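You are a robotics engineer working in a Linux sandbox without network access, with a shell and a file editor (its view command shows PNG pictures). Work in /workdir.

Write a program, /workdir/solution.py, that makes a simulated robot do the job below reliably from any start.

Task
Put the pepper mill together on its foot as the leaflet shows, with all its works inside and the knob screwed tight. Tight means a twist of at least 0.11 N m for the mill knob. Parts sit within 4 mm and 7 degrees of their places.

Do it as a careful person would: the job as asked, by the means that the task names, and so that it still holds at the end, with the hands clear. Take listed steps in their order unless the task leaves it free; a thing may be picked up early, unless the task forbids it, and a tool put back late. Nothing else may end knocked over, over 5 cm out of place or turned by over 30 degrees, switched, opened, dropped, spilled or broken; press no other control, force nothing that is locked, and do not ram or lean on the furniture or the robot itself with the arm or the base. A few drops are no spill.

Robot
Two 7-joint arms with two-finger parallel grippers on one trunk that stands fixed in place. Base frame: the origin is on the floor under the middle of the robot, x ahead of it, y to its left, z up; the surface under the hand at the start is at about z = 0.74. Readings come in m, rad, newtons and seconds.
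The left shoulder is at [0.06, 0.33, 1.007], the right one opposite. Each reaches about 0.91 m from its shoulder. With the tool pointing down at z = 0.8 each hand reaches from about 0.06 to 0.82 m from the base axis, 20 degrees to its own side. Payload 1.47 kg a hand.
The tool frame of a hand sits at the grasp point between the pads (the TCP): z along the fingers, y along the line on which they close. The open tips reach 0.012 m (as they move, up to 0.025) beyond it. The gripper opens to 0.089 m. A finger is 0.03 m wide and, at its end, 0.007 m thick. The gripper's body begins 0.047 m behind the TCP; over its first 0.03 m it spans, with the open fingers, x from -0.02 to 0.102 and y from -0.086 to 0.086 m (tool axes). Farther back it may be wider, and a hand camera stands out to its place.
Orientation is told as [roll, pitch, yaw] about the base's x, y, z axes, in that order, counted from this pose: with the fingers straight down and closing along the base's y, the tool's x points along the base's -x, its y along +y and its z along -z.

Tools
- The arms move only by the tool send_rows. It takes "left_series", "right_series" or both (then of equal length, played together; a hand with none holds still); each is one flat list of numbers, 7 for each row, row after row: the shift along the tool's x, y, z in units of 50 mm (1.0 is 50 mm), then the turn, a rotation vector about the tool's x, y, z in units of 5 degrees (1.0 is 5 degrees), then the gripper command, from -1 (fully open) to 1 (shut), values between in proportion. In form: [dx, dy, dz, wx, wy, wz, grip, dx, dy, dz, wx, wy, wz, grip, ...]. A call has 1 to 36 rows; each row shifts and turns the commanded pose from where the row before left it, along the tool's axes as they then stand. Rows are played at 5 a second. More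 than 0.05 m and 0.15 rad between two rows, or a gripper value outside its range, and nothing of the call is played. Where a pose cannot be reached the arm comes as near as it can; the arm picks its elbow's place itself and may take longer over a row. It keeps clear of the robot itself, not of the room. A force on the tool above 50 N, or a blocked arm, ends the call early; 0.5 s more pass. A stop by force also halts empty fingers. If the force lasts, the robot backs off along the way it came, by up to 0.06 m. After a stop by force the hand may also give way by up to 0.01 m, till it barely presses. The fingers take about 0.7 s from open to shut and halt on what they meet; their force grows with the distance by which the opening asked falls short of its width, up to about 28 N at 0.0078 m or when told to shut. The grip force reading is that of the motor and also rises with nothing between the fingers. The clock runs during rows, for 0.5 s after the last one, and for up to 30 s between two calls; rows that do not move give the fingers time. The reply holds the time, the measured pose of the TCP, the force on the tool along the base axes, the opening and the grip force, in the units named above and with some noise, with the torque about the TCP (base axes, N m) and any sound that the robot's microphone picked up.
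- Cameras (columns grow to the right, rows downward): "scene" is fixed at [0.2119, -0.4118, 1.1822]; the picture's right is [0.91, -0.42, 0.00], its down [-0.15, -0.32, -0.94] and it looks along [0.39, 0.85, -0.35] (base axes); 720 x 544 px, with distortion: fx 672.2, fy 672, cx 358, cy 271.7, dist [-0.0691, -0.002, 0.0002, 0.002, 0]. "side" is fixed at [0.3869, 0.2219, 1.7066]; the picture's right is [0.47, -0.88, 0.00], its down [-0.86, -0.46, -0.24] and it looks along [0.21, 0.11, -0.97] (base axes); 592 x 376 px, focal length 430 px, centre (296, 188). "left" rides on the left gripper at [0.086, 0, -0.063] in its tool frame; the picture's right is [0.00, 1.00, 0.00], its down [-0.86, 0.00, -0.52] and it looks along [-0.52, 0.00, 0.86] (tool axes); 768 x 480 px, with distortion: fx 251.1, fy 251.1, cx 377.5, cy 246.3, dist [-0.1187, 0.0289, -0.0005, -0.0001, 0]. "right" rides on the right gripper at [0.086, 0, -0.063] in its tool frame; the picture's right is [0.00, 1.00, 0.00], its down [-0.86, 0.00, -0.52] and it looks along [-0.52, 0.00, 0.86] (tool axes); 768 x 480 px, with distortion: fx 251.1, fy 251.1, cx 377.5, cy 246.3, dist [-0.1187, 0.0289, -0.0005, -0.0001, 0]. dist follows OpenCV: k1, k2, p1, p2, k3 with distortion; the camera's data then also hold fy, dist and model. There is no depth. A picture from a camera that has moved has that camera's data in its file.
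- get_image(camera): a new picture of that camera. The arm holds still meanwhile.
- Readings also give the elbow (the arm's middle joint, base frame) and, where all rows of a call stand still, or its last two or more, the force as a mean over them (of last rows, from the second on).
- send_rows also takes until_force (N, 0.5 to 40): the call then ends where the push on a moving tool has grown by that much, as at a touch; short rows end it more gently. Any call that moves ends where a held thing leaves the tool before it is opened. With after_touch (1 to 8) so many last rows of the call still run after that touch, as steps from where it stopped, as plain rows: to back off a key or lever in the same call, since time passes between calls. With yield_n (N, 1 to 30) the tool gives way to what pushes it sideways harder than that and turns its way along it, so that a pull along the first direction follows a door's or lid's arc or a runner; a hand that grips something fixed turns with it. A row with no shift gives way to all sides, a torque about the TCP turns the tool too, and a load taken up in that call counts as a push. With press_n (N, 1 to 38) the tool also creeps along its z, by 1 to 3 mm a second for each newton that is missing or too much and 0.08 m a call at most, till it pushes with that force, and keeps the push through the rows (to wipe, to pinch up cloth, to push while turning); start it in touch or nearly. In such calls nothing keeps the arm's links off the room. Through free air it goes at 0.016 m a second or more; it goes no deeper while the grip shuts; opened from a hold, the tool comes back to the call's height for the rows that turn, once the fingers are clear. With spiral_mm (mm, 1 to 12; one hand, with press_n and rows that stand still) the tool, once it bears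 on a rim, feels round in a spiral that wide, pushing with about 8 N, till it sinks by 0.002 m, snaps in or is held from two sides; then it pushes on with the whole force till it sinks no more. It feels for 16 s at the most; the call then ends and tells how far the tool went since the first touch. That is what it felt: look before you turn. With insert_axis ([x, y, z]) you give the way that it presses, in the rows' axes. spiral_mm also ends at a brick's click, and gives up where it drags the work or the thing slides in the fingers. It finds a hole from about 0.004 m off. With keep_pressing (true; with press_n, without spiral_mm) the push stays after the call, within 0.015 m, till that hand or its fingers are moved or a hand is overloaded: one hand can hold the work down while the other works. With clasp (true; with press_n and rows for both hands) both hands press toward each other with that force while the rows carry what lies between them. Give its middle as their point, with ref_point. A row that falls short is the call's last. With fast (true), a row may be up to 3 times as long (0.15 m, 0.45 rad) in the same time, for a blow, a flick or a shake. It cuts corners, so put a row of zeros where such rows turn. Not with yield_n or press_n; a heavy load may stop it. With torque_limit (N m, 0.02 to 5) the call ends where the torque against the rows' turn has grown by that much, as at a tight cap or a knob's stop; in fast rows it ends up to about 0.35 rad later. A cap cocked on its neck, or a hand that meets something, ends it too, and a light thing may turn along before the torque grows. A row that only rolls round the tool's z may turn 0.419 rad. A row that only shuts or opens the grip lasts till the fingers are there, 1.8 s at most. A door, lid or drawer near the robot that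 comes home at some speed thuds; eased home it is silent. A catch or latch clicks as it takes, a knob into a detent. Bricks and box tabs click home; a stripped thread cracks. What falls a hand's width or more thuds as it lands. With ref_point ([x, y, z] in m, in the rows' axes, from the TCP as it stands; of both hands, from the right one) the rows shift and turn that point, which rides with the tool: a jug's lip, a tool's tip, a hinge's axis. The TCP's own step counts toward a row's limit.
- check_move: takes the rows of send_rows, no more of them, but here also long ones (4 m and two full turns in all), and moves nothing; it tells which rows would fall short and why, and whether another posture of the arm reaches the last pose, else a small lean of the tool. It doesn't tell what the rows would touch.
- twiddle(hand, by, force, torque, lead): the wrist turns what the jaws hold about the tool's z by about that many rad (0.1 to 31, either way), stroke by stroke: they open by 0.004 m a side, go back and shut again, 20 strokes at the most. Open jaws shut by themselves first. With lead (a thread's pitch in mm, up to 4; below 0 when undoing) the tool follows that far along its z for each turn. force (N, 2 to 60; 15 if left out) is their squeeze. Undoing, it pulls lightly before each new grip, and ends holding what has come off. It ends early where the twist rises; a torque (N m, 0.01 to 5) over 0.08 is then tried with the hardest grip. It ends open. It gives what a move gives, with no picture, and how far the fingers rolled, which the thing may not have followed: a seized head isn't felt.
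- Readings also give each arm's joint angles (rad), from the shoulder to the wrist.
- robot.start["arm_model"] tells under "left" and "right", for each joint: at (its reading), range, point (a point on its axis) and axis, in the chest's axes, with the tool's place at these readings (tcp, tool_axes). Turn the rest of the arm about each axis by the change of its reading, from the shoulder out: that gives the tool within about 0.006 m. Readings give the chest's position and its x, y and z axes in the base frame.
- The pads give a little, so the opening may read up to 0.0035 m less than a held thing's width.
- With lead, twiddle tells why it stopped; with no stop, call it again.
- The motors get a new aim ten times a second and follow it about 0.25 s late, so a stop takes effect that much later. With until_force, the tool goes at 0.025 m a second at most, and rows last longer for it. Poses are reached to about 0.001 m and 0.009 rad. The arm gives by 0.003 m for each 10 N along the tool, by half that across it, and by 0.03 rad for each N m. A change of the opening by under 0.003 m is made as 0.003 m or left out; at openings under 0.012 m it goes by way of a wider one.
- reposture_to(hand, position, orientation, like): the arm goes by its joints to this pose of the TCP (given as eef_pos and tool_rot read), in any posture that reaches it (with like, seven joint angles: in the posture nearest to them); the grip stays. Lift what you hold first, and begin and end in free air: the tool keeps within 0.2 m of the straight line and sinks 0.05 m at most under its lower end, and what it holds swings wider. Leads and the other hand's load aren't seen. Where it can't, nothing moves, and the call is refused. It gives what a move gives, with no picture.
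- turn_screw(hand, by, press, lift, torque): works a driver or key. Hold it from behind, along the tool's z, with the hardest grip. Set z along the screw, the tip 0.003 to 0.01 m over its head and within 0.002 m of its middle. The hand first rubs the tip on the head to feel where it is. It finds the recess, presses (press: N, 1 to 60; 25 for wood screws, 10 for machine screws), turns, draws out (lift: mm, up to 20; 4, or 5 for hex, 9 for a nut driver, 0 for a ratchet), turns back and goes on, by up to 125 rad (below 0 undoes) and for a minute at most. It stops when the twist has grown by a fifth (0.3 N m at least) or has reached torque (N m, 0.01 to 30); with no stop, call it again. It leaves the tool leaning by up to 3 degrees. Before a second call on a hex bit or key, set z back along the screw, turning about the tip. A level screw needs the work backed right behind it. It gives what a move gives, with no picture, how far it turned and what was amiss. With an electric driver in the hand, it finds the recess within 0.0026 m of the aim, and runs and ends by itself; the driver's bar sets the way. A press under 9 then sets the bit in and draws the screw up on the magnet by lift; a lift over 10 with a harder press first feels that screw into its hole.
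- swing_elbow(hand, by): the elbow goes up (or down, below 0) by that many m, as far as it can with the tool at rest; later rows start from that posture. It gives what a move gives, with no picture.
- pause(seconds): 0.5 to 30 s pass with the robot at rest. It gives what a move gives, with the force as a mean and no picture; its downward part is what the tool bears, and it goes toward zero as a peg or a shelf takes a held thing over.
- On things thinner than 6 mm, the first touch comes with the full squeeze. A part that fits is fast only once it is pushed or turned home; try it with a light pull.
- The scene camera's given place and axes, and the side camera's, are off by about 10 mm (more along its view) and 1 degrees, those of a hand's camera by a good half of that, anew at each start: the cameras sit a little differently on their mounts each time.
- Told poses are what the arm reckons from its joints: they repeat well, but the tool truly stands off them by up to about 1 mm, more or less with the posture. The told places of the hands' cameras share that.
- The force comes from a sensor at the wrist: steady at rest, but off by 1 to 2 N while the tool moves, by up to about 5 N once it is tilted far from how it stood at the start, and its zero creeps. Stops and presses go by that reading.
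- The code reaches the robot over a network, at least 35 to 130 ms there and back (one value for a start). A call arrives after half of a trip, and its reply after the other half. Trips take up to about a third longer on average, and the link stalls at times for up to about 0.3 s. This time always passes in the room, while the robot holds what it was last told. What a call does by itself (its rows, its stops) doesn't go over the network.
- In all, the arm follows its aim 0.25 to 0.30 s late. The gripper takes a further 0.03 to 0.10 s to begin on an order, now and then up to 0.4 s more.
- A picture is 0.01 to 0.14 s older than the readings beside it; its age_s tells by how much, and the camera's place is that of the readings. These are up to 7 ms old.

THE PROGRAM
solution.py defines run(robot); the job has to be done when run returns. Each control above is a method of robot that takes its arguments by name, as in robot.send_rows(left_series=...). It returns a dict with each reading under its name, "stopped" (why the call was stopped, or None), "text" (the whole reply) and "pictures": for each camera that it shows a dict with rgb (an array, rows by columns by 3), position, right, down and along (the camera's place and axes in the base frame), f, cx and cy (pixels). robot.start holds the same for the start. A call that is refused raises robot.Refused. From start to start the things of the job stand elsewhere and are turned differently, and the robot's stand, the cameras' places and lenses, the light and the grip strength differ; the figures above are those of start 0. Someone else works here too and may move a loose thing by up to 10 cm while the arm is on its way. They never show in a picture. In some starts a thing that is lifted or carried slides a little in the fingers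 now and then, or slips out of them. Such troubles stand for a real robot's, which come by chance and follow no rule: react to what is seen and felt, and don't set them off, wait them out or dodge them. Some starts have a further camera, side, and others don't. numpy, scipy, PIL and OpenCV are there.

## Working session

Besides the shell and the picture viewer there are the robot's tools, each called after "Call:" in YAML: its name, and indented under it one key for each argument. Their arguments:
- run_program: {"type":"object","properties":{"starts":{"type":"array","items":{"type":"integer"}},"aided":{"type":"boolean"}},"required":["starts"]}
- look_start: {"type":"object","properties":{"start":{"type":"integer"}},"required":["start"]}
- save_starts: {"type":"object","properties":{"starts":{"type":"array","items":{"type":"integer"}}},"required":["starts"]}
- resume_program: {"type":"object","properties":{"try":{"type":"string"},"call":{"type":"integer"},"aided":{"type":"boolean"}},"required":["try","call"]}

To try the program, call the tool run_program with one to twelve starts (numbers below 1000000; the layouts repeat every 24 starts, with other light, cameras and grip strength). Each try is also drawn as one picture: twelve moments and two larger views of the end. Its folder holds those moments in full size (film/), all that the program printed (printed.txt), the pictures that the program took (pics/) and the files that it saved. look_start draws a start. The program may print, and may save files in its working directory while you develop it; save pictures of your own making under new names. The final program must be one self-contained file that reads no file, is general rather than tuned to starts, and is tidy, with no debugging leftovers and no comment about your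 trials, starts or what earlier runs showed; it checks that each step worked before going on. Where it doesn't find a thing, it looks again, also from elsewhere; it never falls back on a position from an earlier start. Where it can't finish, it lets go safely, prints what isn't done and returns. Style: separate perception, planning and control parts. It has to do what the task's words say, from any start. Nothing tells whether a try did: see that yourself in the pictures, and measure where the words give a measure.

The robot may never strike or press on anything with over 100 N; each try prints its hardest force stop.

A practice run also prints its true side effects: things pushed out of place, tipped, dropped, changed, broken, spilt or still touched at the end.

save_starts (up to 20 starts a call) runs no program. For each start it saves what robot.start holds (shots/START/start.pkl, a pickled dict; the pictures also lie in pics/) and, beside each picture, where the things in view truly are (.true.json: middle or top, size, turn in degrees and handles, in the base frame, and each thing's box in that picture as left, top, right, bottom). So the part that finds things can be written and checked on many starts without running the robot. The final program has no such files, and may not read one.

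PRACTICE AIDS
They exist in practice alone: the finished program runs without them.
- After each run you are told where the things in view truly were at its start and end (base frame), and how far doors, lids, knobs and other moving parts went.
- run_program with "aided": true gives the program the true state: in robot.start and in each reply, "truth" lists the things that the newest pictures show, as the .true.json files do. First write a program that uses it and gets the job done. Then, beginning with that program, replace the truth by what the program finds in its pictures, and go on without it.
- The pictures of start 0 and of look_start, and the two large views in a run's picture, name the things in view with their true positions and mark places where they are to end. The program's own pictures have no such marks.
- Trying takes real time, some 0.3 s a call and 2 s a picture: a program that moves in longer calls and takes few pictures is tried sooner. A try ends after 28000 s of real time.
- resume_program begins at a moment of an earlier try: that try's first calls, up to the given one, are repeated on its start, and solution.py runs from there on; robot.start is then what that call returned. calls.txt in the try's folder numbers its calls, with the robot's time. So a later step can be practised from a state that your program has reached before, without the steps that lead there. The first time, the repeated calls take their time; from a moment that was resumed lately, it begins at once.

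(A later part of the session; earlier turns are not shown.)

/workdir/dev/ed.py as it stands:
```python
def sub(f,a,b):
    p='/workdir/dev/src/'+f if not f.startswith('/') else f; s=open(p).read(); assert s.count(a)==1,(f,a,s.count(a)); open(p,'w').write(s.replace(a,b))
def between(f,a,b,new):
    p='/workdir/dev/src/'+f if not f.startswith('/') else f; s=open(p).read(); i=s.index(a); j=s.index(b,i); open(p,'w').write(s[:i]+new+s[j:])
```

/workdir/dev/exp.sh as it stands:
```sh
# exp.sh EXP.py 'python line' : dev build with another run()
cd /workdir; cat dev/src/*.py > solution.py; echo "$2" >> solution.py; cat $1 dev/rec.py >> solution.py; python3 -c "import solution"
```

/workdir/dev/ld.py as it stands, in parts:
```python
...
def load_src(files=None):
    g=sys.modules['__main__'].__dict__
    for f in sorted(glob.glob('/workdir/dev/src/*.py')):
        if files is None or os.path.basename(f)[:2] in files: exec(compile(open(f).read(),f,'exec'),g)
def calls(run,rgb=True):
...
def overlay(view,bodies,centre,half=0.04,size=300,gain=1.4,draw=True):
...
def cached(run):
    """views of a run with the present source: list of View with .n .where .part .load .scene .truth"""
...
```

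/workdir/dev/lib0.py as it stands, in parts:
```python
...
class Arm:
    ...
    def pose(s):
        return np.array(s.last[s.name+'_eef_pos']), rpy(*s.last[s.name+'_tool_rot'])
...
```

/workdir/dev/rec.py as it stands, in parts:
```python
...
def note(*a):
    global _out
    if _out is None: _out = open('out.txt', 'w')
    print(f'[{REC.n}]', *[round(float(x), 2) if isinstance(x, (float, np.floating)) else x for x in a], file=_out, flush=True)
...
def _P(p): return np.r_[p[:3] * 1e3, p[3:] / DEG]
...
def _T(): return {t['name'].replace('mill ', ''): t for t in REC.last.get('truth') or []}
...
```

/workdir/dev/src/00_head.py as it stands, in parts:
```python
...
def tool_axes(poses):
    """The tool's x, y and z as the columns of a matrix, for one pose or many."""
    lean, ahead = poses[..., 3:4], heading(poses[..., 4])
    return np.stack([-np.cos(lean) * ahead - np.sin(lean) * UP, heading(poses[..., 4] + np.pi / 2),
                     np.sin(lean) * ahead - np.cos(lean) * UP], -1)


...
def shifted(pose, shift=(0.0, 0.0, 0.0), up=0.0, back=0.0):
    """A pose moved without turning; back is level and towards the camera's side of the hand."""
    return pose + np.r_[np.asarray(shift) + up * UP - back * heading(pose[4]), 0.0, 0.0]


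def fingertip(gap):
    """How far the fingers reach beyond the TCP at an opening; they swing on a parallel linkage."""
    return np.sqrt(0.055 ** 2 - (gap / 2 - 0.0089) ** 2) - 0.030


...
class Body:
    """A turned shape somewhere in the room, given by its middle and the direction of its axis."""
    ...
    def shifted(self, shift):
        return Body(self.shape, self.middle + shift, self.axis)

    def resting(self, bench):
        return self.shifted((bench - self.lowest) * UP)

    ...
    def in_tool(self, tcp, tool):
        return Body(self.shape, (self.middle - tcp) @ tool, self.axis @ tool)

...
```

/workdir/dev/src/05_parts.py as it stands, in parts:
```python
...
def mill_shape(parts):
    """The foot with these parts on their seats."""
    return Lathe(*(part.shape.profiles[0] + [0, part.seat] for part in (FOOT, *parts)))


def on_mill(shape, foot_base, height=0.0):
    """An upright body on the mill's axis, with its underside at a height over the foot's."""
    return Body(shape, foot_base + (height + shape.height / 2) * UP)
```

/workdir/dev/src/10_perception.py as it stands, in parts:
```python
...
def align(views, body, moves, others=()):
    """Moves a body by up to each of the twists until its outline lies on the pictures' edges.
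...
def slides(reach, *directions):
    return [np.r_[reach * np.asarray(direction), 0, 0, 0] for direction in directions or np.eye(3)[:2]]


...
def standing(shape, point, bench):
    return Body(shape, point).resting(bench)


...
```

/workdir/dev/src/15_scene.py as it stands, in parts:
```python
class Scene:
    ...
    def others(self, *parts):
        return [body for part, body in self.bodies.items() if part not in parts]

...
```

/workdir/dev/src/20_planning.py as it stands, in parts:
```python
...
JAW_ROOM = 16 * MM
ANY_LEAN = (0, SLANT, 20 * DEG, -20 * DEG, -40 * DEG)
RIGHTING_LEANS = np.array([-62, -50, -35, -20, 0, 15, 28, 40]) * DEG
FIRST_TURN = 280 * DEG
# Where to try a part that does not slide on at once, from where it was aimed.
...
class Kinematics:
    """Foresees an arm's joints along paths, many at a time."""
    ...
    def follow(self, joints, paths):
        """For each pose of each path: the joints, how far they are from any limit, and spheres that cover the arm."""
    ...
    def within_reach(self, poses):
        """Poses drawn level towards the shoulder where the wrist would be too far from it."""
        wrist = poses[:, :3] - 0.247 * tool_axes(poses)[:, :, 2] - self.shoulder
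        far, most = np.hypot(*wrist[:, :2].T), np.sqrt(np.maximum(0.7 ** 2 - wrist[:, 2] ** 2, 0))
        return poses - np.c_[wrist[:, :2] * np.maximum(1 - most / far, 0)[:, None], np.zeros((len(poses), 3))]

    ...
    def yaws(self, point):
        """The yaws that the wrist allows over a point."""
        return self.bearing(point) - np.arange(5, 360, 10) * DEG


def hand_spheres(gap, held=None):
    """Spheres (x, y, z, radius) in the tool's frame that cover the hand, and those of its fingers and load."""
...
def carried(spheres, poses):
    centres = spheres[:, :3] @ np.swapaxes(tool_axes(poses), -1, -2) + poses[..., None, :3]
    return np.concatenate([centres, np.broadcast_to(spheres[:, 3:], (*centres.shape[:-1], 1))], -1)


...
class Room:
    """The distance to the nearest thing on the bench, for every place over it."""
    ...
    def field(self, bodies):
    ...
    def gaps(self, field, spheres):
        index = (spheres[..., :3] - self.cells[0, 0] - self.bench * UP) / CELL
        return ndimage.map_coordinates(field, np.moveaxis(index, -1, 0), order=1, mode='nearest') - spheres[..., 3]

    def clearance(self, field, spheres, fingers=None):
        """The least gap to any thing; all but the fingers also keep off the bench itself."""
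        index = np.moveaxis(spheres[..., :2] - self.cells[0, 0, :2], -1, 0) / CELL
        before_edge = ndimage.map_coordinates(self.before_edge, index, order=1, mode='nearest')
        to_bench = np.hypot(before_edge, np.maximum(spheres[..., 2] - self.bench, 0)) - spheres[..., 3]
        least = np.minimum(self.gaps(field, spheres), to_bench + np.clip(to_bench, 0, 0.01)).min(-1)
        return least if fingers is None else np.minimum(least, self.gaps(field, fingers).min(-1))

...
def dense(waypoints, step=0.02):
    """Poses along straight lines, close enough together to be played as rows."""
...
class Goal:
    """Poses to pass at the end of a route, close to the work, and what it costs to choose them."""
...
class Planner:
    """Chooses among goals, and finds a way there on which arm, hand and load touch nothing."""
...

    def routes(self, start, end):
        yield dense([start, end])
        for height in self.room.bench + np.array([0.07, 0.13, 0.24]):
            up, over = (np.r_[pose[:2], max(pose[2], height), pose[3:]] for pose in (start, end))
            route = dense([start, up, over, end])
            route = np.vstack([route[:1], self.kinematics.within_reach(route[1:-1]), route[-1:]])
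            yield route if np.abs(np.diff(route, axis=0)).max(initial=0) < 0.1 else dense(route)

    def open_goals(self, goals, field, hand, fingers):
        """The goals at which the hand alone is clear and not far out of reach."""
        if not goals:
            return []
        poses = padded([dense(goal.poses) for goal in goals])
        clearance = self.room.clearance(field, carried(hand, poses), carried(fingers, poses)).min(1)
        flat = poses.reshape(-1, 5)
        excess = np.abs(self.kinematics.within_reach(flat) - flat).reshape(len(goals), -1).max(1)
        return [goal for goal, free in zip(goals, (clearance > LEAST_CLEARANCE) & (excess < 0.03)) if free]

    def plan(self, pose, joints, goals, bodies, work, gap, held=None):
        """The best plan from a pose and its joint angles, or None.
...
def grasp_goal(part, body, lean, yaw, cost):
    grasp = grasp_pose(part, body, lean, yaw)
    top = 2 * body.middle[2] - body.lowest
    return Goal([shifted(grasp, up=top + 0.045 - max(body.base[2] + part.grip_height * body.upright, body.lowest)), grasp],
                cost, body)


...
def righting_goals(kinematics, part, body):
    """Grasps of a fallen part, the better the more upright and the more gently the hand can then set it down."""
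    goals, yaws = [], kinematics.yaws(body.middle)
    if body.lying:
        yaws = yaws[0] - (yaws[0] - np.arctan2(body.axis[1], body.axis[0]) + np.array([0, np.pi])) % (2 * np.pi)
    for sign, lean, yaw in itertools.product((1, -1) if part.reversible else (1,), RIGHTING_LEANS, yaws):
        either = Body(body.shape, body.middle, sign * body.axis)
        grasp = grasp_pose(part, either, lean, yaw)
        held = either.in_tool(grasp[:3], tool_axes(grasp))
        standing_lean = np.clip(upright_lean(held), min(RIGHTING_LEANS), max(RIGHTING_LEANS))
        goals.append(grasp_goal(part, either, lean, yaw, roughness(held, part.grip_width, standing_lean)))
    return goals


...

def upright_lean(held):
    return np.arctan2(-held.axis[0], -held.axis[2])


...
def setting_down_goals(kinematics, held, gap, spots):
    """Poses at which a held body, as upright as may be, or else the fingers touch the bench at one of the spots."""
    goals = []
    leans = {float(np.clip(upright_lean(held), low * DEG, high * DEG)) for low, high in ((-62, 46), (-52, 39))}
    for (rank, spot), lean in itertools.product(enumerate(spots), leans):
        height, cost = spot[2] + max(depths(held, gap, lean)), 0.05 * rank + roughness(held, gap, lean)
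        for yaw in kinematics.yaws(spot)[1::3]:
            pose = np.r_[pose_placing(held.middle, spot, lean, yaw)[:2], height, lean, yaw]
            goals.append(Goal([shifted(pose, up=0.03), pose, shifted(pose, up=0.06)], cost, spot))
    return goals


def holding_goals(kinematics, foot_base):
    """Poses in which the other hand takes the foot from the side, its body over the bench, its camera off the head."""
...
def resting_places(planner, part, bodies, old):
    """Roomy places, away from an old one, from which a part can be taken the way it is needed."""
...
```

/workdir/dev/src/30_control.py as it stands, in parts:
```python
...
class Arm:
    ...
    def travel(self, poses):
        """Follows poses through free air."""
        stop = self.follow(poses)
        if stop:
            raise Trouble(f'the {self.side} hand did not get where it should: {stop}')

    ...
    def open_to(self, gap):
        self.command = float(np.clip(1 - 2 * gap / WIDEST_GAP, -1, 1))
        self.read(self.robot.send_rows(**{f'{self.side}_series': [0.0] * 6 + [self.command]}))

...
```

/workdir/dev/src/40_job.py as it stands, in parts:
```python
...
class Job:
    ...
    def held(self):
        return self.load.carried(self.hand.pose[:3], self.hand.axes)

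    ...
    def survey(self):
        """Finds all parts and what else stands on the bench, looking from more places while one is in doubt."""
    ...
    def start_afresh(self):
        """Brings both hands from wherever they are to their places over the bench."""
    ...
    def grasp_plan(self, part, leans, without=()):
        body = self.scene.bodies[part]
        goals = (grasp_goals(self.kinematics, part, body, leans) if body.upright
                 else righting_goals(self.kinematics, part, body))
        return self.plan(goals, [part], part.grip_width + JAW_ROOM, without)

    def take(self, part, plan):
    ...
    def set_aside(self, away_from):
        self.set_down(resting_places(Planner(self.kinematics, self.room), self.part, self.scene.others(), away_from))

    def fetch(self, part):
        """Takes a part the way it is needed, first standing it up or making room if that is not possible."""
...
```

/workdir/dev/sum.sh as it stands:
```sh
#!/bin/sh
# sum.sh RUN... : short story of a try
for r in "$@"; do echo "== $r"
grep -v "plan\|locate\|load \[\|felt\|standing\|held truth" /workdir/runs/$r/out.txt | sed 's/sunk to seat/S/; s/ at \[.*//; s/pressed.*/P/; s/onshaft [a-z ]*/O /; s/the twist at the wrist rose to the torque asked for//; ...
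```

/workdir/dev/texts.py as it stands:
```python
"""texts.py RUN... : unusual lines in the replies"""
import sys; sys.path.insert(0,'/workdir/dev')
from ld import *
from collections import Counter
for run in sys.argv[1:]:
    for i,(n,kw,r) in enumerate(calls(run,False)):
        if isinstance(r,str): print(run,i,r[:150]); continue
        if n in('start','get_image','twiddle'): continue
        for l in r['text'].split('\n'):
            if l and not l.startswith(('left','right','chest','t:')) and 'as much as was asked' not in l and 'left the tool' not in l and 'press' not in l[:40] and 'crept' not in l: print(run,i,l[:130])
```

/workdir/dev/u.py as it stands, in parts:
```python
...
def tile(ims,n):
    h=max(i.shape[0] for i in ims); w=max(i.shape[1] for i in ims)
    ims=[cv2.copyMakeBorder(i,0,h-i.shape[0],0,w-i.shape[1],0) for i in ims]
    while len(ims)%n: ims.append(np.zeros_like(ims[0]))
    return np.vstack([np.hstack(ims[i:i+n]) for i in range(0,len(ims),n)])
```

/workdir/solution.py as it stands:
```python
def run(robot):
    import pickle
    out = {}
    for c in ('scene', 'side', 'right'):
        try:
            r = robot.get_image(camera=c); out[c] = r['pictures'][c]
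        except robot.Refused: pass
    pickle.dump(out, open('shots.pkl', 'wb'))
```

```bash
cd /workdir && cat > dev/t_hold.py <<'E'
import sys; sys.path.insert(0,'/workdir/dev')
from ld import *
load_src(['00','05','10','20'])
W=pickle.load(open('/workdir/dev/world13.pkl','rb'))
s=int(sys.argv[1]); base=np.array([float(sys.argv[2]),float(sys.argv[3]),0.74])
bench,top,H,mid=W[s]; C=calls(f'013_start{s}',False); room=Room(bench,top,H)
R=Planner(Kinematics(C[0][2],'right'),room); K=R.kinematics
st=np.array([0.36, -0.56, 1.05, 0, -75 * DEG]); q=K.follow(np.array((-0.65, -0.35, 0, 2.15, 0, 1.35, -2.5)),np.tile(st,(1,20,1)))[0][0,-1]
mill=on_mill(mill_shape(PARTS[1:]),base); far,near=room.field([mill]),room.field([]); hand,fing=hand_spheres(WIDEST_GAP)
for g in holding_goals(K,base)[2:9]:
  for k,r in enumerate(R.routes(st,g.poses[0])):
    path=np.vstack([r,dense(g.poses)])[None]; tr,e,arm=K.follow(q,path); n=len(r)
    sp=np.concatenate([arm,carried(hand,path)],2)[0]; gp=room.gaps(far,sp[:n]); i,j=np.unravel_index(gp.argmin(),gp.shape)
    gw=room.gaps(near,sp[n:]); i2,j2=np.unravel_index(gw.argmin(),gw.shape)
    print(round(g.poses[0][4]/DEG),k,'way %.3f step %d/%d sph %d'%(gp.min(),i,n,j),sp[i,j],'cl %.3f'%room.clearance(far,sp[:n],carried(fing,r)).min(),'work %.3f %d %d'%(gw.min(),i2,j2),'ease %.2f %d'%(e.min(),e.argmin()))
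cv2.imwrite('dev/m1.png',cv2.resize(np.clip(H*800+top*30,0,255).astype(np.uint8)[::-1,::-1],None,fx=4,fy=4,interpolation=0))
E
python3 dev/t_hold.py 12 0.52 0.13
```

```text
-98 0 way -0.016 step 10/35 sph 30 [ 0.47 -0.4   1.04  0.02] cl -0.016 work 0.033 3 1 ease 0.21 40
-98 1 way -0.016 step 11/37 sph 30 [ 0.47 -0.4   1.04  0.02] cl -0.016 work 0.033 3 1 ease 0.21 42
-98 2 way -0.015 step 11/39 sph 30 [ 0.47 -0.39  1.05  0.02] cl -0.015 work 0.033 3 1 ease 0.22 44
-98 3 way 0.001 step 10/42 sph 31 [ 0.46 -0.39  1.07  0.02] cl 0.001 work 0.033 3 1 ease 0.22 47
-92 0 way -0.019 step 10/35 sph 30 [ 0.48 -0.39  1.04  0.02] cl -0.019 work 0.018 3 1 ease 0.33 39
-92 1 way -0.019 step 11/37 sph 30 [ 0.48 -0.39  1.04  0.02] cl -0.019 work 0.018 3 1 ease 0.33 41
-92 2 way -0.016 step 10/39 sph 30 [ 0.47 -0.4   1.06  0.02] cl -0.016 work 0.018 3 1 ease 0.34 43
-92 3 way -0.000 step 10/43 sph 31 [ 0.46 -0.39  1.07  0.02] cl -0.000 work 0.018 3 1 ease 0.34 47
-86 0 way -0.018 step 10/35 sph 30 [ 0.48 -0.39  1.04  0.02] cl -0.018 work 0.005 3 1 ease 0.44 41
-86 1 way -0.018 step 11/37 sph 30 [ 0.48 -0.39  1.04  0.02] cl -0.018 work 0.005 3 1 ease 0.44 43
-86 2 way -0.018 step 10/39 sph 30 [ 0.47 -0.4   1.06  0.02] cl -0.018 work 0.005 3 1 ease 0.45 43
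-86 3 way -0.003 step 10/43 sph 31 [ 0.46 -0.39  1.07  0.02] cl -0.003 work 0.005 3 1 ease 0.44 46
-80 0 way -0.020 step 9/35 sph 30 [ 0.48 -0.4   1.05  0.02] cl -0.020 work -0.001 3 1 ease 0.51 41
-80 1 way -0.020 step 10/37 sph 30 [ 0.48 -0.4   1.05  0.02] cl -0.020 work -0.001 3 1 ease 0.51 43
-80 2 way -0.020 step 10/39 sph 30 [ 0.48 -0.4   1.06  0.02] cl -0.020 work -0.001 3 1 ease 0.52 0
-80 3 way -0.005 step 10/43 sph 31 [ 0.47 -0.39  1.07  0.02] cl -0.005 work -0.001 3 1 ease 0.52 0
-74 0 way -0.020 step 9/35 sph 30 [ 0.48 -0.4   1.05  0.02] cl -0.020 work 0.002 3 1 ease 0.52 0
-74 1 way -0.020 step 10/37 sph 30 [ 0.48 -0.4   1.05  0.02] cl -0.020 work 0.002 3 1 ease 0.52 0
-74 2 way -0.020 step 10/39 sph 30 [ 0.48 -0.4   1.06  0.02] cl -0.020 work 0.002 3 1 ease 0.52 0
-74 3 way -0.006 step 10/43 sph 31 [ 0.47 -0.39  1.07  0.02] cl -0.006 work 0.002 3 1 ease 0.52 0
-68 0 way -0.021 step 14/35 sph 1 [ 0.46 -0.38  1.08  0.05] cl -0.021 work 0.008 3 1 ease 0.52 0
-68 1 way -0.021 step 15/37 sph 1 [ 0.46 -0.38  1.08  0.05] cl -0.021 work 0.008 3 1 ease 0.52 0
-68 2 way -0.020 step 10/39 sph 30 [ 0.48 -0.39  1.06  0.02] cl -0.020 work 0.008 3 1 ease 0.52 0
-68 3 way -0.007 step 10/43 sph 31 [ 0.47 -0.39  1.07  0.02] cl -0.007 work 0.008 3 1 ease 0.52 0
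-62 0 way -0.021 step 14/36 sph 1 [ 0.47 -0.38  1.09  0.05] cl -0.021 work 0.016 4 20 ease 0.52 0
-62 1 way -0.021 step 15/38 sph 1 [ 0.47 -0.38  1.09  0.05] cl -0.021 work 0.016 4 20 ease 0.52 0
-62 2 way -0.020 step 10/40 sph 30 [ 0.48 -0.4   1.06  0.02] cl -0.020 work 0.016 4 20 ease 0.52 0
-62 3 way -0.008 step 10/44 sph 31 [ 0.47 -0.39  1.07  0.02] cl -0.008 work 0.016 4 20 ease 0.52 0
```

View /workdir/dev/m1.png

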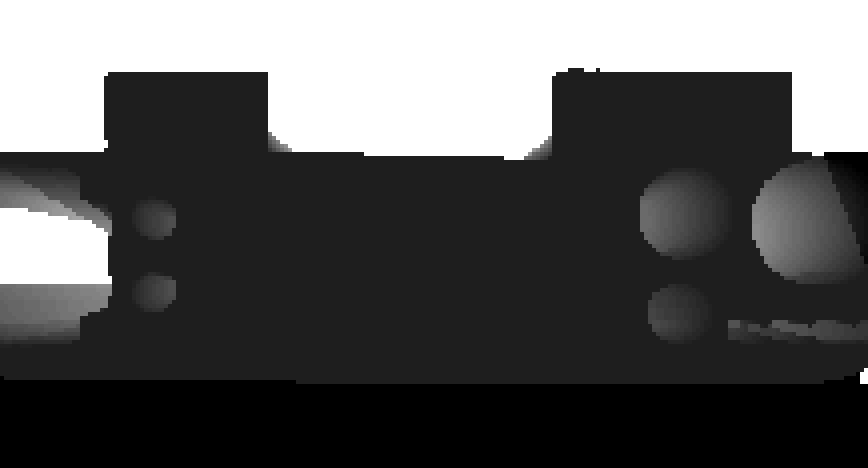

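```bash
cd /workdir && python3 - <<'E'
import sys; sys.path.insert(0,'dev')
from ed import *
f='20_planning.py'
between(f,"    def routes(self, start, end):","    def open_goals",'''    def routes(self, start, end):
        """Straight, then over the bench at several heights, and last round a corner."""
        yield dense([start, end])
        for height, detours in ((0.07, 0), (0.13, 0), (0.24, 0), (0.24, 1)):
            up, over = (np.r_[pose[:2], max(pose[2], self.room.bench + height), pose[3:]] for pose in (start, end))
            corner = np.r_[(up if up[0] < over[0] else over)[0], (over if up[0] < over[0] else up)[1], (up + over)[2:] / 2]
            route = dense([start, up, *[corner] * detours, over, end])
            route = np.vstack([route[:1], self.kinematics.within_reach(route[1:-1]), route[-1:]])
            yield route if np.abs(np.diff(route, axis=0)).max(initial=0) < 0.1 else dense(route)

''')
sub(f,"RIGHTING_LEANS = np.array([-62, -50, -35, -20, 0, 15, 28, 40]) * DEG\n",
"""RIGHTING_LEANS = np.array([-72, -66, -60, -50, -35, -20, 0, 15, 28, 40, 43, 46]) * DEG
SETTING_SPANS = np.array([(-78, 56), (-71, 50), (-62, 46), (-52, 39)]) * DEG
""")
between(f,"        standing_lean = np.clip(","def upright_lean",'''        cost = min(roughness(held, part.grip_width, setting_lean) for setting_lean in setting_leans(held))
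        goals.append(grasp_goal(part, either, lean, yaw, cost))
    return goals


def setting_leans(held):
    """The leans at which to set a held body down: the one that stands it upright, or the nearest that may do."""
    return np.unique(np.clip(upright_lean(held), *SETTING_SPANS.T))


def depths(held, gap, lean):
    """How far a held body and how far the opened hand reach down under the TCP."""
    axes, (hand, _) = tool_axes(np.array([0, 0, 0, lean, 0])), hand_spheres(gap + JAW_ROOM)
    fingers = FINGER_HALF_WIDTH * abs(np.sin(lean)) + (fingertip(gap + JAW_ROOM) + MM) * np.cos(lean)
    return -held.carried(np.zeros(3), axes).lowest, max(fingers, (hand[:, 3] - hand[:, :3] @ axes[2]).max() + 4 * MM)


def roughness(held, gap, lean):
    """The cost of letting go of a body at a lean: it may be tilted, even so as to tip back, and it may drop a little."""
    (body, hand), tilt = depths(held, gap, lean), abs(upright_lean(held) - lean)
    return tilt / (8 * DEG) + max(tilt - 50 * DEG, 0) / (2 * DEG) + max(hand - body, 0) / (4 * MM)


''')
sub(f,'''    leans = {float(np.clip(upright_lean(held), low * DEG, high * DEG)) for low, high in ((-62, 46), (-52, 39))}
    for (rank, spot), lean in itertools.product(enumerate(spots), leans):''','''    for (rank, spot), lean in itertools.product(enumerate(spots), setting_leans(held)):''')
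sub(f,"or else the fingers touch the bench","or else the hand touches the bench")
E
cat > dev/t_right.py <<'E'
import sys; sys.path.insert(0,'/workdir/dev')
from ld import *
load_src(['00','05','10','20'])
W=pickle.load(open('/workdir/dev/world13.pkl','rb'))
s=4;bench,top,H,mid=W[s]; C=calls(f'013_start{s}',False); room=Room(bench,top,H)
L=Planner(Kinematics(C[0][2],'left'),room); K=L.kinematics
st=np.array([0.45, 0.45, 1.06, 0, -30 * DEG]); q=K.follow(np.array((-0.3, -0.25, 0, 2.05, 0, 1.35, 2.3)),np.tile(st,(1,20,1)))[0][0,-1]
for name,axis in (('head',-UP),('head',[0.6,0.1,-0.8]),('collar',-UP),('barrel',-UP),('knob',-UP),('foot',[1,0.3,-0.1]),('barrel',[1,.2,0]),('spring',[0,1,0])):
  for xy in ((0.6,0.3),(0.7,0.1)):
    p=next(p for p in PARTS if p.name==name); b=standing(p.shape,np.r_[xy,0],bench); b=Body(p.shape,b.middle,axis).resting(bench); t=time.time()
    pl=L.plan(st,q,righting_goals(K,p,b),[],[b],p.grip_width+JAW_ROOM)
    if not pl: print(name,'NONE'); continue
    g=pl.goal.poses[-1]; path=np.vstack([pl.route,dense(pl.goal.poses),shifted(g,up=0.03)]); q2=K.follow(q,path[None])[0][0,-1]
    h=pl.goal.detail.in_tool(g[:3],tool_axes(g)); t1=time.time()-t
    p2=L.plan(path[-1],q2,setting_down_goals(K,h,p.grip_width,resting_places(L,p,[],b)),[],[],p.grip_width,h)
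    if not p2: print(name,'NONE2'); continue
    e=p2.goal.poses[1]; hb=h.carried(e[:3],tool_axes(e))
    print(name,round(b.tilt/DEG),'grasp',np.round(g[3:]/DEG),'cost %.1f'%pl.cost,'set',np.round(e[3:]/DEG),'tilt',round(hb.tilt/DEG),'drop %.1f'%((hb.lowest-bench)*1e3),'%.1f %.1fs'%(t1,time.time()-t))
E
python3 dev/t_right.py;  python3 dev/plansim.py 12 | sed 's/| [a-z]* [0-9.]*\/-[0-9]* [0-9.]*\/-[0-9]* //g'
```

```text
head 180 grasp [ 43. -78.] cost 15.4 set [ -78. -143.] tilt 59 drop 6.2 2.4 4.0s
head 180 grasp [ 43. -75.] cost 15.5 set [ -78. -127.] tilt 59 drop 6.2 1.7 3.0s
head 143 grasp [  28. -171.] cost 6.1 set [ -71. -100.] tilt 44 drop 0.0 0.2 1.4s
head 143 grasp [   0. -171.] cost 20.3 set [ -78. -127.] tilt 65 drop 11.9 0.1 1.0s
collar 180 grasp [ -66. -108.] cost 19.6 set [ 46. -53.] tilt 68 drop 3.0 2.4 4.1s
collar 180 grasp [ -66. -155.] cost 19.7 set [ 46. -97.] tilt 68 drop 3.0 1.9 3.2s
barrel 180 grasp [ -72. -108.] cost 12.3 set [ 56. -70.] tilt 52 drop 0.0 2.8 4.7s
barrel 180 grasp [ -72. -155.] cost 12.4 set [ 56. -97.] tilt 52 drop 0.0 2.0 3.4s
knob 180 grasp [ 43. -68.] cost 20.5 set [ -71. -143.] tilt 66 drop 16.7 2.5 4.1s
knob 180 grasp [ 43. -75.] cost 20.6 set [ -78. -127.] tilt 59 drop 32.3 1.8 2.9s
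foot 95 grasp [  28. -163.] cost 0.3 set [ -67. -100.] tilt 0 drop 0.0 0.2 1.1s
foot 95 grasp [   0. -163.] cost 2.4 set [ -78. -127.] tilt 17 drop -0.0 0.1 1.0s
barrel 90 grasp [  15. -169.] cost 0.3 set [ -75. -100.] tilt 0 drop -0.0 0.2 1.4s
barrel 90 grasp [   0. -169.] cost 3.6 set [ -71. -127.] tilt 19 drop -0.0 0.1 1.0s
spring 90 grasp [-60. -90.] cost 1.8 set [  30. -100.] tilt 0 drop 6.1 0.3 0.8s
spring 90 grasp [ 40. -90.] cost 3.2 set [ -50. -127.] tilt 0 drop 11.4 0.2 0.6s
12 foot [0.74 0.14] -> [0.52 0.13] 1.4s | tight 0.1/-255 | hold 1.5 -92 9s
```

```bash
cd /workdir && python3 - <<'E'
import sys; sys.path.insert(0,'dev')
from ed import *
f='20_planning.py'
between(f,"def roughness(","def upright_lean",'''def roughness(held, gap, lean):
    """The cost of letting go of a body at a lean: it may be tilted, a squat one so far that it tips back, and it may drop."""
    (body, hand), tilt = depths(held, gap, lean), abs(upright_lean(held) - lean)
    tipping = max(tilt - 50 * DEG, 0) * (held.shape.height < 1.5 * held.shape.radius)
    return tilt / (8 * DEG) + tipping / (2 * DEG) + max(hand - body, 0) / (4 * MM) + (lean / (70 * DEG)) ** 4


''')
sub(f,"goals.append(grasp_goal(part, either, lean, yaw, cost))","goals.append(grasp_goal(part, either, lean, yaw, cost + (lean / (70 * DEG)) ** 4))")
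E
python3 dev/t_right.py
cat > dev/exp_flip.py <<'E'

def run(robot):
    job = Job(robot); PD = {p.name: p for p in PARTS}
    def again():
        job.start_afresh(); job.survey()
        if job.part: job.set_aside(job.held()); job.survey()
    def get(part):
        for _ in range(4):
            try:
                job.fetch(part); return True
            except Trouble as t:
                job.mishaps.append(job.hand.aim)
                try: again()
                except Trouble: pass
    again()
    for name in DROPS:
        part = PD[name]
        try:
            # take it from the side and turn it over
            plan = job.grasp_plan(part, (42 * DEG,)) or job.grasp_plan(part, (SLANT,))
            job.take(part, plan); note('take FLIP', name); hand = job.hand
            spots = resting_places(Planner(job.kinematics, job.room), part, job.scene.others(), job.held())
            lean = -60 * DEG if part is FOOT else -100 * DEG
            goals = [Goal([np.r_[s + (0.05 if part is FOOT else 0.105) * UP, l, y]], abs(l - lean) * 9) for s in spots for y in job.kinematics.yaws(s)[::2] for l in (lean, lean + 0.15, lean + 0.3)]
            hand.travel(job.plan(goals).route); note('take AT', _P(hand.pose))
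            hand.open_to(hand.gap + 0.02); job.part = job.load = None
            robot.pause(seconds=2)
        except (Trouble, AttributeError): pass
        again()
        ok = get(part)
        note('take RESULT', name, ok, _T().get(name, {}).get('tilt'))
        if ok:
            try: job.set_aside(job.held())
            except Trouble: again()
E
sh dev/exp.sh dev/exp_flip.py "DROPS=['head','collar','barrel','foot']"
```

```text
head 180 grasp [ 43. -78.] cost 17.0 set [ -78. -143.] tilt 59 drop 6.2 2.5 4.1s
head 180 grasp [ 43. -75.] cost 17.1 set [ -78. -127.] tilt 59 drop 6.2 1.9 3.2s
head 143 grasp [  28. -171.] cost 7.2 set [ -71. -100.] tilt 44 drop 0.0 0.2 1.5s
head 143 grasp [   0. -171.] cost 21.8 set [ -71. -127.] tilt 72 drop -0.0 0.2 1.0s
collar 180 grasp [ -66. -108.] cost 20.6 set [ 46. -53.] tilt 68 drop 3.0 2.5 4.2s
collar 180 grasp [ -66. -155.] cost 20.6 set [ 46. -97.] tilt 68 drop 3.0 1.8 3.1s
barrel 180 grasp [ 46. -78.] cost 11.4 set [ -78. -100.] tilt 56 drop 0.0 2.7 4.3s
barrel 180 grasp [ 46. -75.] cost 11.5 set [ -78. -127.] tilt 56 drop 0.0 2.0 3.3s
knob 180 grasp [-60. -98.] cost 11.8 set [ 39. -70.] tilt 81 drop 3.3 2.4 4.1s
knob 180 grasp [ -60. -155.] cost 11.9 set [ 39. -97.] tilt 81 drop 3.3 1.8 3.0s
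foot 95 grasp [  28. -163.] cost 1.1 set [ -67. -100.] tilt 0 drop 0.0 0.2 1.1s
foot 95 grasp [   0. -163.] cost 4.0 set [ -78. -127.] tilt 17 drop -0.0 0.1 1.0s
barrel 90 grasp [  28. -169.] cost 1.0 set [ -62. -100.] tilt 0 drop 0.0 0.2 0.8s
barrel 90 grasp [   0. -169.] cost 5.1 set [ -71. -127.] tilt 19 drop -0.0 0.1 1.0s
spring 90 grasp [-60. -90.] cost 2.3 set [  30. -100.] tilt 0 drop 6.1 0.3 0.8s
spring 90 grasp [ 40. -90.] cost 3.6 set [ -50. -127.] tilt 0 drop 11.4 0.2 0.5s
```

Call:
run_program:
  starts: [4,6]
  aided: true

```text
start 4: the program ran to its end; ended at 920 s after 383 calls; force stops 0; side effects: none; picture: runs/028_start4/film.png
truly, at the start (base frame, m): mill foot middle [0.618, 0.497, 0.827], turned -178.0 degrees; ring burr middle [0.74, 0.188, 0.749], turned 148.0 degrees; mill spring middle [0.737, 0.138, 0.748], turned 58.0 degrees; shaft guide middle [0.692, 0.469, 0.744], turned -172.0 degrees; maple band middle [0.532, 0.278, 0.746], turned -72.0 degrees; mill barrel middle [0.582, -0.014, 0.775], turned -71.0 degrees; mill collar middle [0.627, 0.225, 0.748], turned 69.0 degrees; drive disc middle [0.627, 0.128, 0.744], turned 7.0 degrees; mill head middle [0.522, 0.574, 0.759], turned -23.0 degrees; brass spacer middle [0.732, 0.073, 0.744], turned -107.0 degrees; mill knob middle [0.722, 0.348, 0.75], turned -171.0 degrees; cork collar middle [0.58, -0.118, 0.744], turned -90.0 degrees; clamp knob middle [0.555, -0.21, 0.749], turned -90.0 degrees; rim pad middle [0.73, -0.128, 0.744], turned -90.0 degrees
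truly, at the end (base frame, m): mill foot middle [0.542, 0.523, 0.827], turned 130.0 degrees; ring burr middle [0.74, 0.188, 0.749], turned 148.0 degrees; mill spring middle [0.737, 0.138, 0.748], turned 58.0 degrees; shaft guide middle [0.692, 0.469, 0.744], turned -172.0 degrees; maple band middle [0.532, 0.278, 0.746], turned -72.0 degrees; mill barrel middle [0.53, 0.056, 0.775], turned -94.0 degrees; mill collar middle [0.624, 0.222, 0.748], turned 79.0 degrees; drive disc middle [0.627, 0.128, 0.744], turned 7.0 degrees; mill head middle [0.607, 0.38, 0.759], turned -168.0 degrees; brass spacer middle [0.732, 0.073, 0.744], turned -107.0 degrees; mill knob middle [0.722, 0.348, 0.75], turned -171.0 degrees; tea light holder middle [0.61, 0.667, 0.749], turned -90.0 degrees; tea light holder middle [0.72, 0.667, 0.749], turned -90.0 degrees; gift box inner wall middle [0.665, 0.76, 0.741], turned to 0.0 degrees (shut 90.0, open 0.0); gift box left front ear middle [0.554, 0.813, 0.741], turned to -0.0 degrees (shut 90.0, open 0.0); gift box wall top middle [0.665, 0.787, 0.741], turned to -0.0 degrees (shut 90.0, open 0.0)
truly, parts that move: gift box inner wall turns from 90 (shut) to 0 (open) degrees: 0 at the start, 0 to 0 on the way, 0 at the end; gift box wall top turns from 90 (shut) to 0 (open) degrees: -0 at the start, -0 to -0 on the way, -0 at the end; gift box left front ear turns from 90 (shut) to 0 (open) degrees: -0 at the start, -0 to -0 on the way, -0 at the end; gift box front wall turns from 90 (shut) to 0 (open) degrees: -0 at the start, -0 to -0 on the way, -0 at the end

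start 6: the program ran to its end; ended at 766 s after 345 calls; force stops 0; side effects: none; picture: runs/028_start6/film.png
truly, at the start (base frame, m): mill foot middle [0.616, 0.294, 0.827], turned -176.0 degrees; ring burr middle [0.56, 0.211, 0.749], turned -128.0 degrees; mill spring middle [0.687, 0.064, 0.748], turned 73.0 degrees; shaft guide middle [0.722, 0.307, 0.744], turned -143.0 degrees; maple band middle [0.667, 0.435, 0.746], turned 95.0 degrees; mill barrel middle [0.534, 0.096, 0.775], turned -70.0 degrees; mill collar middle [0.512, 0.384, 0.748], turned -56.0 degrees; drive disc middle [0.71, 0.133, 0.744], turned -78.0 degrees; mill head middle [0.711, 0.52, 0.759], turned 3.0 degrees; brass spacer middle [0.717, 0.216, 0.744], turned 4.0 degrees; mill knob middle [0.686, 0.371, 0.75], turned 162.0 degrees; cork collar middle [0.58, -0.118, 0.744], turned -90.0 degrees; clamp knob middle [0.555, -0.21, 0.749], turned -90.0 degrees; rim pad middle [0.73, -0.128, 0.744], turned -90.0 degrees; clamp knob middle [0.555, -0.276, 0.749], turned -90.0 degrees; pepper mill leaflet middle [0.883, 0.254, 0.887], turned -90.0 degrees
truly, at the end (base frame, m): mill foot middle [0.626, 0.308, 0.827], turned 116.0 degrees; ring burr middle [0.56, 0.211, 0.749], turned -128.0 degrees; mill spring middle [0.687, 0.064, 0.748], turned 73.0 degrees; shaft guide middle [0.722, 0.307, 0.744], turned -143.0 degrees; maple band middle [0.667, 0.435, 0.746], turned 95.0 degrees; mill barrel middle [0.597, 0.094, 0.775], turned -82.0 degrees; mill collar middle [0.528, 0.322, 0.748], turned -54.0 degrees; drive disc middle [0.71, 0.133, 0.744], turned -78.0 degrees; mill head middle [0.541, 0.536, 0.759], turned -57.0 degrees; brass spacer middle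 [0.717, 0.216, 0.744], turned 4.0 degrees; mill knob middle [0.686, 0.371, 0.75], turned 162.0 degrees; pepper mill leaflet middle [0.883, 0.254, 0.887], turned -90.0 degrees; small tenoned bowl middle [0.595, -0.731, 0.77], turned -90.0 degrees; tea light holder middle [0.61, 0.667, 0.749], turned -90.0 degrees; tea light holder middle [0.72, 0.667, 0.749], turned -90.0 degrees
truly, parts that move: gift box inner wall turns from 90 (shut) to 0 (open) degrees: 0 at the start, 0 to 0 on the way, 0 at the end; gift box wall top turns from 90 (shut) to 0 (open) degrees: -0 at the start, -0 to -0 on the way, -0 at the end; gift box front wall turns from 90 (shut) to 0 (open) degrees: -0 at the start, -0 to -0 on the way, -0 at the end; gift box left front ear turns from 90 (shut) to 0 (open) degrees: -0 at the start, -0 to -0 on the way, -0 at the end
```

```bash
cd /workdir && sh dev/sum.sh 028_start4 028_start6 | cut -c1-420; python3 dev/texts.py 028_start4 028_start6 | head -20
```

```text
== 028_start4

[16] survey 7 True fitted 0 []
[16] take head
[26] take FLIP head
[27] take AT [ 536.9 404.2 846. -99.8 -236.2]
[47] survey 7 True fitted 0 [('head', ([560., 436., 760.]), 0, [0.563, 0.437, 0.759], 180)] LIE head 4 [563. 437. 760.] 180 0.54 truth [0.563, 0.437, 0.759] 180
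[56] take head set_down head
[88] survey 7 True fitted 0 [('head', ([530., 579., 769.]), 58, [0.531, 0.579, 0.769], 58)] LIE head 4 [531. 580. 770.] 61 0.67 truth [0.531, 0.579, 0.769] 58
[96] take head set_down head
[125] survey 7 True fitted 0 [] LIE head 4 [531. 416. 761.] 0 0.7 truth [0.531, 0.415, 0.759] 0
[133] take head
[143] take RESULT head True 0 set_down head
[148] take collar
[152] TROUBLE the collar is not where it was
[170] survey 7 True fitted 0 []
[170] take collar
[180] take RESULT collar True 2 set_down collar
[185] take barrel
[195] take FLIP barrel
[197] take AT [ 530.2 164.2 844.8 -91.4 -264.4]
[217] survey 7 True fitted 0 [('barrel', ([535., 68., 767.]), 94, [0.534, 0.067, 0.766], 93)] LIE barrel 4 [535. 68. 767.] 95 0.51 truth [0.534, 0.067, 0.766] 93
[225] take barrel set_down barrel
[254] survey 7 True fitted 0 [] LIE barrel 4 [604. 21. 776.] 0 0.63 truth [0.603, 0.021, 0.775] 0
[262] take barrel
[272] take RESULT barrel True 0 set_down barrel
[277] take foot
[287] take FLIP foot
[288] take AT [536.8 464.1 790.6 -59.8 -89.4]
[308] survey 7 False fitted 0 [('foot', ([481., 631., 769.]), 91, [0.541, 0.519, 0.764], 94)]
[322] survey 14 True fitted 0 [('foot', ([541., 519., 766.]), 93, [0.541, 0.519, 0.764], 94)] LIE foot 4 [542. 518. 767.] 92 0.4 truth [0.541, 0.519, 0.764] 94
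[331] take foot set_down foot
[360] survey 7 True fitted 0 [] LIE foot 4 [618. 549. 828.] 0 0.75 truth [0.618, 0.548, 0.827] 0
[368] take foot
[378] take RESULT foot True 0 set_down foot cpu 154.0 calls 383
== 028_start6

[16] survey 7 True fitted 0 []
[16] take head
[26] take FLIP head
[28] take AT [ 559.7 487.8 843.8 -100.1 -227.2]
[48] survey 7 True fitted 0 [('head', ([566., 498., 759.]), 180, [0.567, 0.5, 0.759], 180)] LIE head 4 [566. 499. 760.] 180 0.61 truth [0.567, 0.5, 0.759] 180
[56] take head set_down head
[86] survey 7 True fitted 0 [] LIE head 4 [621. 521. 760.] 0 0.67 truth [0.622, 0.522, 0.759] 0
[94] take head
[104] take RESULT head True 0 set_down head
[109] take collar
[119] take FLIP collar
[120] take AT [ 530.4 295.9 844.2 -100.1 -129.2]
[140] survey 7 True fitted 0 [('collar', ([502., 258., 748.]), 180, [0.503, 0.259, 0.748], 180)] LIE collar 4 [503. 258. 748.] 180 0.47 truth [0.503, 0.259, 0.748] 180
[149] take collar set_down collar
[178] survey 7 True fitted 0 [] LIE collar 4 [512. 409. 748.] 0 0.54 truth [0.513, 0.41, 0.748] 0
[186] take collar
[196] take RESULT collar True 0 set_down collar
[201] take barrel
[209] TROUBLE what is between the fingers is not as wide as the barrel
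[229] survey 7 True fitted 0 [] LIE barrel 4 [563. 20. 775.] 0 0.63 truth [0.564, 0.021, 0.775] 0
[237] take barrel
[247] take RESULT barrel True 0 set_down barrel
[252] take foot
[262] take FLIP foot
[263] take AT [596.4 379.5 789.1 -60.1 -99.9]
[283] survey 7 True fitted 0 [('foot', ([629., 418., 770.]), 89, [0.631, 0.421, 0.763], 94)] LIE foot 4 [628. 420. 767.] 91 0.35 truth [0.631, 0.421, 0.763] 94
[291] take foot set_down foot
[322] survey 7 True fitted 0 [] LIE foot 4 [638. 221. 827.] 0 0.68 truth [0.638, 0.222, 0.827] 0
[330] take foot
[340] take RESULT foot True 0 set_down foot cpu 115.82 calls 345
028_start4 198 heard: thud
028_start6 121 heard: thud
```

```bash
cd /workdir && cat dev/t_bias.py; ls runs | tr '\n' ' '; python3 - <<'E'
import json,glob
for f in glob.glob('/workdir/shots/0/pics/*left.true.json'):
    for t in json.load(open(f))['things']:
        print(t['name'],t.get('size'),t.get('centre'))
E
```

```text
"""belief errors (tool axes x,y as level ahead/left) of load and foot when over the shaft"""
import sys; sys.path.insert(0,'/workdir/dev')
from ld import *
load_src()
from collections import defaultdict; R=defaultdict(list)
for run in RUNS+['021_start105','021_start106','021_start107']:
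    seen=set()
    for v in cached(run):
        if v.part and v.part is not FOOT and v.part in v.truth and FOOT in v.truth and v.part not in seen and v.load and np.hypot(*(v.tcp-v.truth[FOOT])[:2])<0.05 and v.tcp[2]>0.93:
            seen.add(v.part); yaw=np.arctan2(-v.tool[0,1],v.tool[1,1]); A=np.array([heading(yaw),heading(yaw+np.pi/2)]); lean=np.arctan2(v.tool[:,2]@A[0],-v.tool[2,2])
            held=v.load.carried(v.tcp,v.tool)
            try: f=v.scene.locate(FOOT,[v],[held])
            except Trouble: continue
            R[v.part.name,round(lean/DEG/38)].append(np.r_[A@(held.middle-v.truth[v.part]),A@(f.middle-v.truth[FOOT])]*1e3)
for k,x in R.items():
    x=np.array(x); d=x[:,:2]-x[:,2:]; print(f'{k[0]:13s}',k[1],len(x),'load',x[:,:2].mean(0),x[:,:2].std(0),'foot',x[:,2:].mean(0),x[:,2:].std(0),'miss',d.mean(0),d.std(0))
003_start1 004_start1 005_start1 006_start1 007_start1 008_start1 009_start1 010_start1 011_start2 012_start2 013_start0 013_start10 013_start11 013_start12 013_start13 013_start3 013_start4 013_start5 013_start6 013_start7 013_start8 013_start9 014_start0 015_start0 016_start0 017_start0 018_start0 019_start23 019_start3 020_start100 020_start101 020_start102 020_start103 020_start104 020_start105 021_start105 021_start106 021_start107 022_start108 022_start109 023_start110 023_start111 024_start112 024_start113 025_start114 025_start115 025_start116 025_start117 025_start118 025_start119 025_start120 025_start121 026_start118 027_start118 028_start4 028_start6 mill foot [0.058, 0.058, 0.175] [0.503, 0.34, 0.827]
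ring burr [0.032, 0.032, 0.018] [0.756, 0.231, 0.749]
mill spring [0.014, 0.014, 0.016] [0.672, 0.323, 0.748]
shaft guide [0.031, 0.031, 0.009] [0.571, 0.276, 0.744]
maple band [0.057, 0.057, 0.012] [0.747, 0.375, 0.746]
mill barrel [0.055, 0.055, 0.07] [0.542, 0.134, 0.775]
mill collar [0.051, 0.051, 0.016] [0.635, 0.074, 0.748]
drive disc [0.028, 0.028, 0.008] [0.624, 0.305, 0.744]
mill head [0.057, 0.057, 0.038] [0.633, 0.518, 0.759]
brass spacer [0.02, 0.02, 0.008] [0.686, 0.256, 0.744]
mill knob [0.022, 0.022, 0.02] [0.648, 0.187, 0.75]
cork collar [0.088, 0.088, 0.008] [0.58, -0.118, 0.744]
clamp knob [0.032, 0.032, 0.018] [0.555, -0.21, 0.749]
rim pad [0.136, 0.136, 0.008] [0.73, -0.128, 0.744]
clamp knob [0.032, 0.032, 0.018] [0.555, -0.276, 0.749]
tea light holder [0.057, 0.057, 0.019] [0.61, 0.667, 0.749]
```

```bash
cd /workdir && sed -n 40,80p dev/ld.py; cat dev/fastviews.py | head -50; grep -n "locate drive\|locate collar\|load \[" runs/025_start114/out.txt | sed -n 1,30p | cut -c1-150
```

```text
    im=np.clip(255*(im/255.*gain)**0.8,0,255).astype(np.uint8)
    if draw:
      for b in bodies:
        p,px,n=outline(view,b)
        for q in px@M[:,:2].T+M[:,2]: cv2.circle(im,(int(round(q[0]*16)),int(round(q[1]*16))),14,(255,255,0),-1,cv2.LINE_AA,4)
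    return im
SURV=[0,3,4,5,6,7,8,9,10,11,12,13]
def mkview(pic,read,setting):
    m=sys.modules['__main__']
    R=m.Rotation.from_euler('xyz',read['left_tool_rot']).as_matrix()@m.TOOL_DOWN
    return m.View(pic,setting,np.array(read['left_eef_pos']),R,read['left_finger_gap'])
def cached(run):
    """views of a run with the present source: list of View with .n .where .part .load .scene .truth"""
    m=sys.modules['__main__']; (mount,bench,tint),W=pickle.load(open(f'/tmp/views_{run}.pkl','rb')); PD={p.name:p for p in m.PARTS}
    st=m.Setting(); st.mount,st.bench,st.tint=mount,bench,tint; out=[]
    for n,w in W.items():
        v=m.View(w['pic'],st,w['tcp'],w['tool'],w['gap']); v.n,v.where,v.run=n,w['where'],run; v.part=PD.get(w['part']); v.load=w['load'] and m.Body(v.part.shape,*w['load'])
        sc=v.scene=m.Scene(); sc.setting=st; sc.fitted=[PD[k] for k in w['fitted']]; sc.bodies={PD[k]:m.Body(sc.figure(PD[k]).shape,*b) for k,b in w['bodies'].items()}
        v.truth={PD[k]:t[0]+w['offset']+[0,0,0.0005*(k=='foot')] for k,t in w['truth'].items() if k in PD}; v.tilt={PD[k]:t[1] for k,t in w['truth'].items() if k in PD}; out.append(v)
    return out
RUNS=['019_start3','019_start23']+[f'020_start{s}' for s in range(100,106)]
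def close_groups(run):
    """(part, truth middle, tilt, close views, survey views before) of each close inspection"""
    V=cached(run); out=[]; cur=None
    for i,v in enumerate(V):
        near=[p for p,t in v.truth.items() if np.hypot(*(t-v.tcp)[:2])<0.009 and 0.045<v.tcp[2]-t[2]<0.22]
        if near and cur and cur[0] is near[0] and v.n-cur[3][-1].n<=4: cur[3].append(v)
        elif near: cur=[near[0],v.truth[near[0]],v.tilt[near[0]],[v]]; out.append(cur)
        else: cur=None
    return [g for g in out if len(g[3])>=3]
"""fastviews.py RUN... : caches all left views of runs without replaying them (.n .truth .tilt only)"""
import sys; sys.path.insert(0,'/workdir/dev')
from ld import *
load_src()
for run in sys.argv[1:]:
    C=calls(run); st=Setting(); W={}; V=[]; last=C[0][2]; known={}
    for i,(n,kw,r) in enumerate(C):
        if not isinstance(r,dict): continue
        if 'left_eef_pos' in r and n!='get_image': last=r
        if n=='get_image':
            pic=r['pictures']['left']; R=Rotation.from_euler('xyz',last['left_tool_rot']).as_matrix()@TOOL_DOWN
            tcp=np.array(pic['position'])-R@CAMERA_PLACE
            known.update({t['name'].replace('mill ',''):(np.array(t['centre']),t.get('tilt')) for t in r.get('truth') or [] if 'centre' in t})
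            W[i]=dict(where='',pic=pic,tcp=tcp,tool=R,gap=last['left_finger_gap'],offset=tcp-last['left_eef_pos'],part=None,load=None,fitted=[],bodies={},truth=dict(known))
            if len(V)<7: V.append(View(pic,st,tcp,R,last['left_finger_gap']))
    calibrate(V,st)
    pickle.dump(((st.mount,st.bench,st.tint),W),open(f'/tmp/views_{run}.pkl','wb')); print(run,len(W))
7:[26]   load [36.4  0.  62.2] gap 5.4
15:[41]   load [16.6  0.1 26.3] gap 31.6
26:[65]   load [14.8  0.4 23.7] gap 13.3
37:[89]   load [13.3  0.3 23. ] gap 30.9
48:[112]   load [12.9  0.3 18.3] gap 56.4
60:[136]   load [21.4  0.4 31.5] gap 47.6
69:[152]   locate collar [653.2 310.3] by [-0.   2.4 -0.9] like 0.69
70:[155]   locate collar [653.1 309.6] by [-0.  -0.7  0.9] like 0.62
71:[159]   load [14.3  0.2 21.7] gap 50.7
80:[174]   locate drive disc [563.4 132.6] by [-0.4 -0.4 -0.2] like 0.81
81:[177]   locate drive disc [563.2 132.6] by [-0.2 -0.  -0. ] like 0.76
82:[181]   load [-0.1  0.1 22.5] gap 27.9
95:[204]   load [ 8.1 -0.1 12.2] gap 56.1
106:[226]   load [-0.1 -0.2 22.5] gap 20.1
118:[246]   load [-0.7  0.1 18.8] gap 21.8
```

```bash
cd /workdir && python3 dev/fastviews.py 025_start114 025_start116 028_start6 && cat > dev/t_ov.py <<'E'
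import sys; sys.path.insert(0,'/workdir/dev')
from ld import *
load_src()
PD={p.name:p for p in PARTS}; ims=[]
V={v.n:v for v in cached('025_start114')}
print(list(V))
for name,ns,xy in (('collar',(152,155),(653.1,309.6)),('drive disc',(174,177),(563.2,132.6))):
    p=PD[name]; b=standing(p.shape,np.r_[xy,0]*MM,V[ns[0]].setting.bench); vs=[V[n] for n in ns]
    b,s=align(vs,b,slides(2*MM,*np.eye(3))); print(b.base,s)
    for v in vs: ims+= [overlay(v,[b],b.middle,half=p.shape.radius*1.3,size=440,draw=d,gain=1.6) for d in (False,True)]
cv2.imwrite('dev/m1.png',np.vstack([np.hstack(ims[:4]),np.hstack(ims[4:])]))
E
python3 dev/t_ov.py
```

```text
025_start114 72
025_start116 72
028_start6 116
[4, 6, 8, 10, 12, 14, 16, 19, 22, 25, 34, 37, 40, 43, 52, 55, 58, 61, 64, 67, 75, 78, 82, 85, 88, 91, 99, 102, 105, 108, 111, 114, 123, 126, 129, 132, 135, 138, 146, 149, 152, 155, 158, 161, 168, 171, 174, 177, 180, 183, 190, 193, 197, 200, 203, 206, 213, 216, 219, 222, 225, 228, 233, 236, 239, 242, 245, 248, 260, 263, 270, 281]
[0.65 0.31 0.74] 0.6207217752180002
[0.56 0.13 0.74] 0.7633787632113457
```

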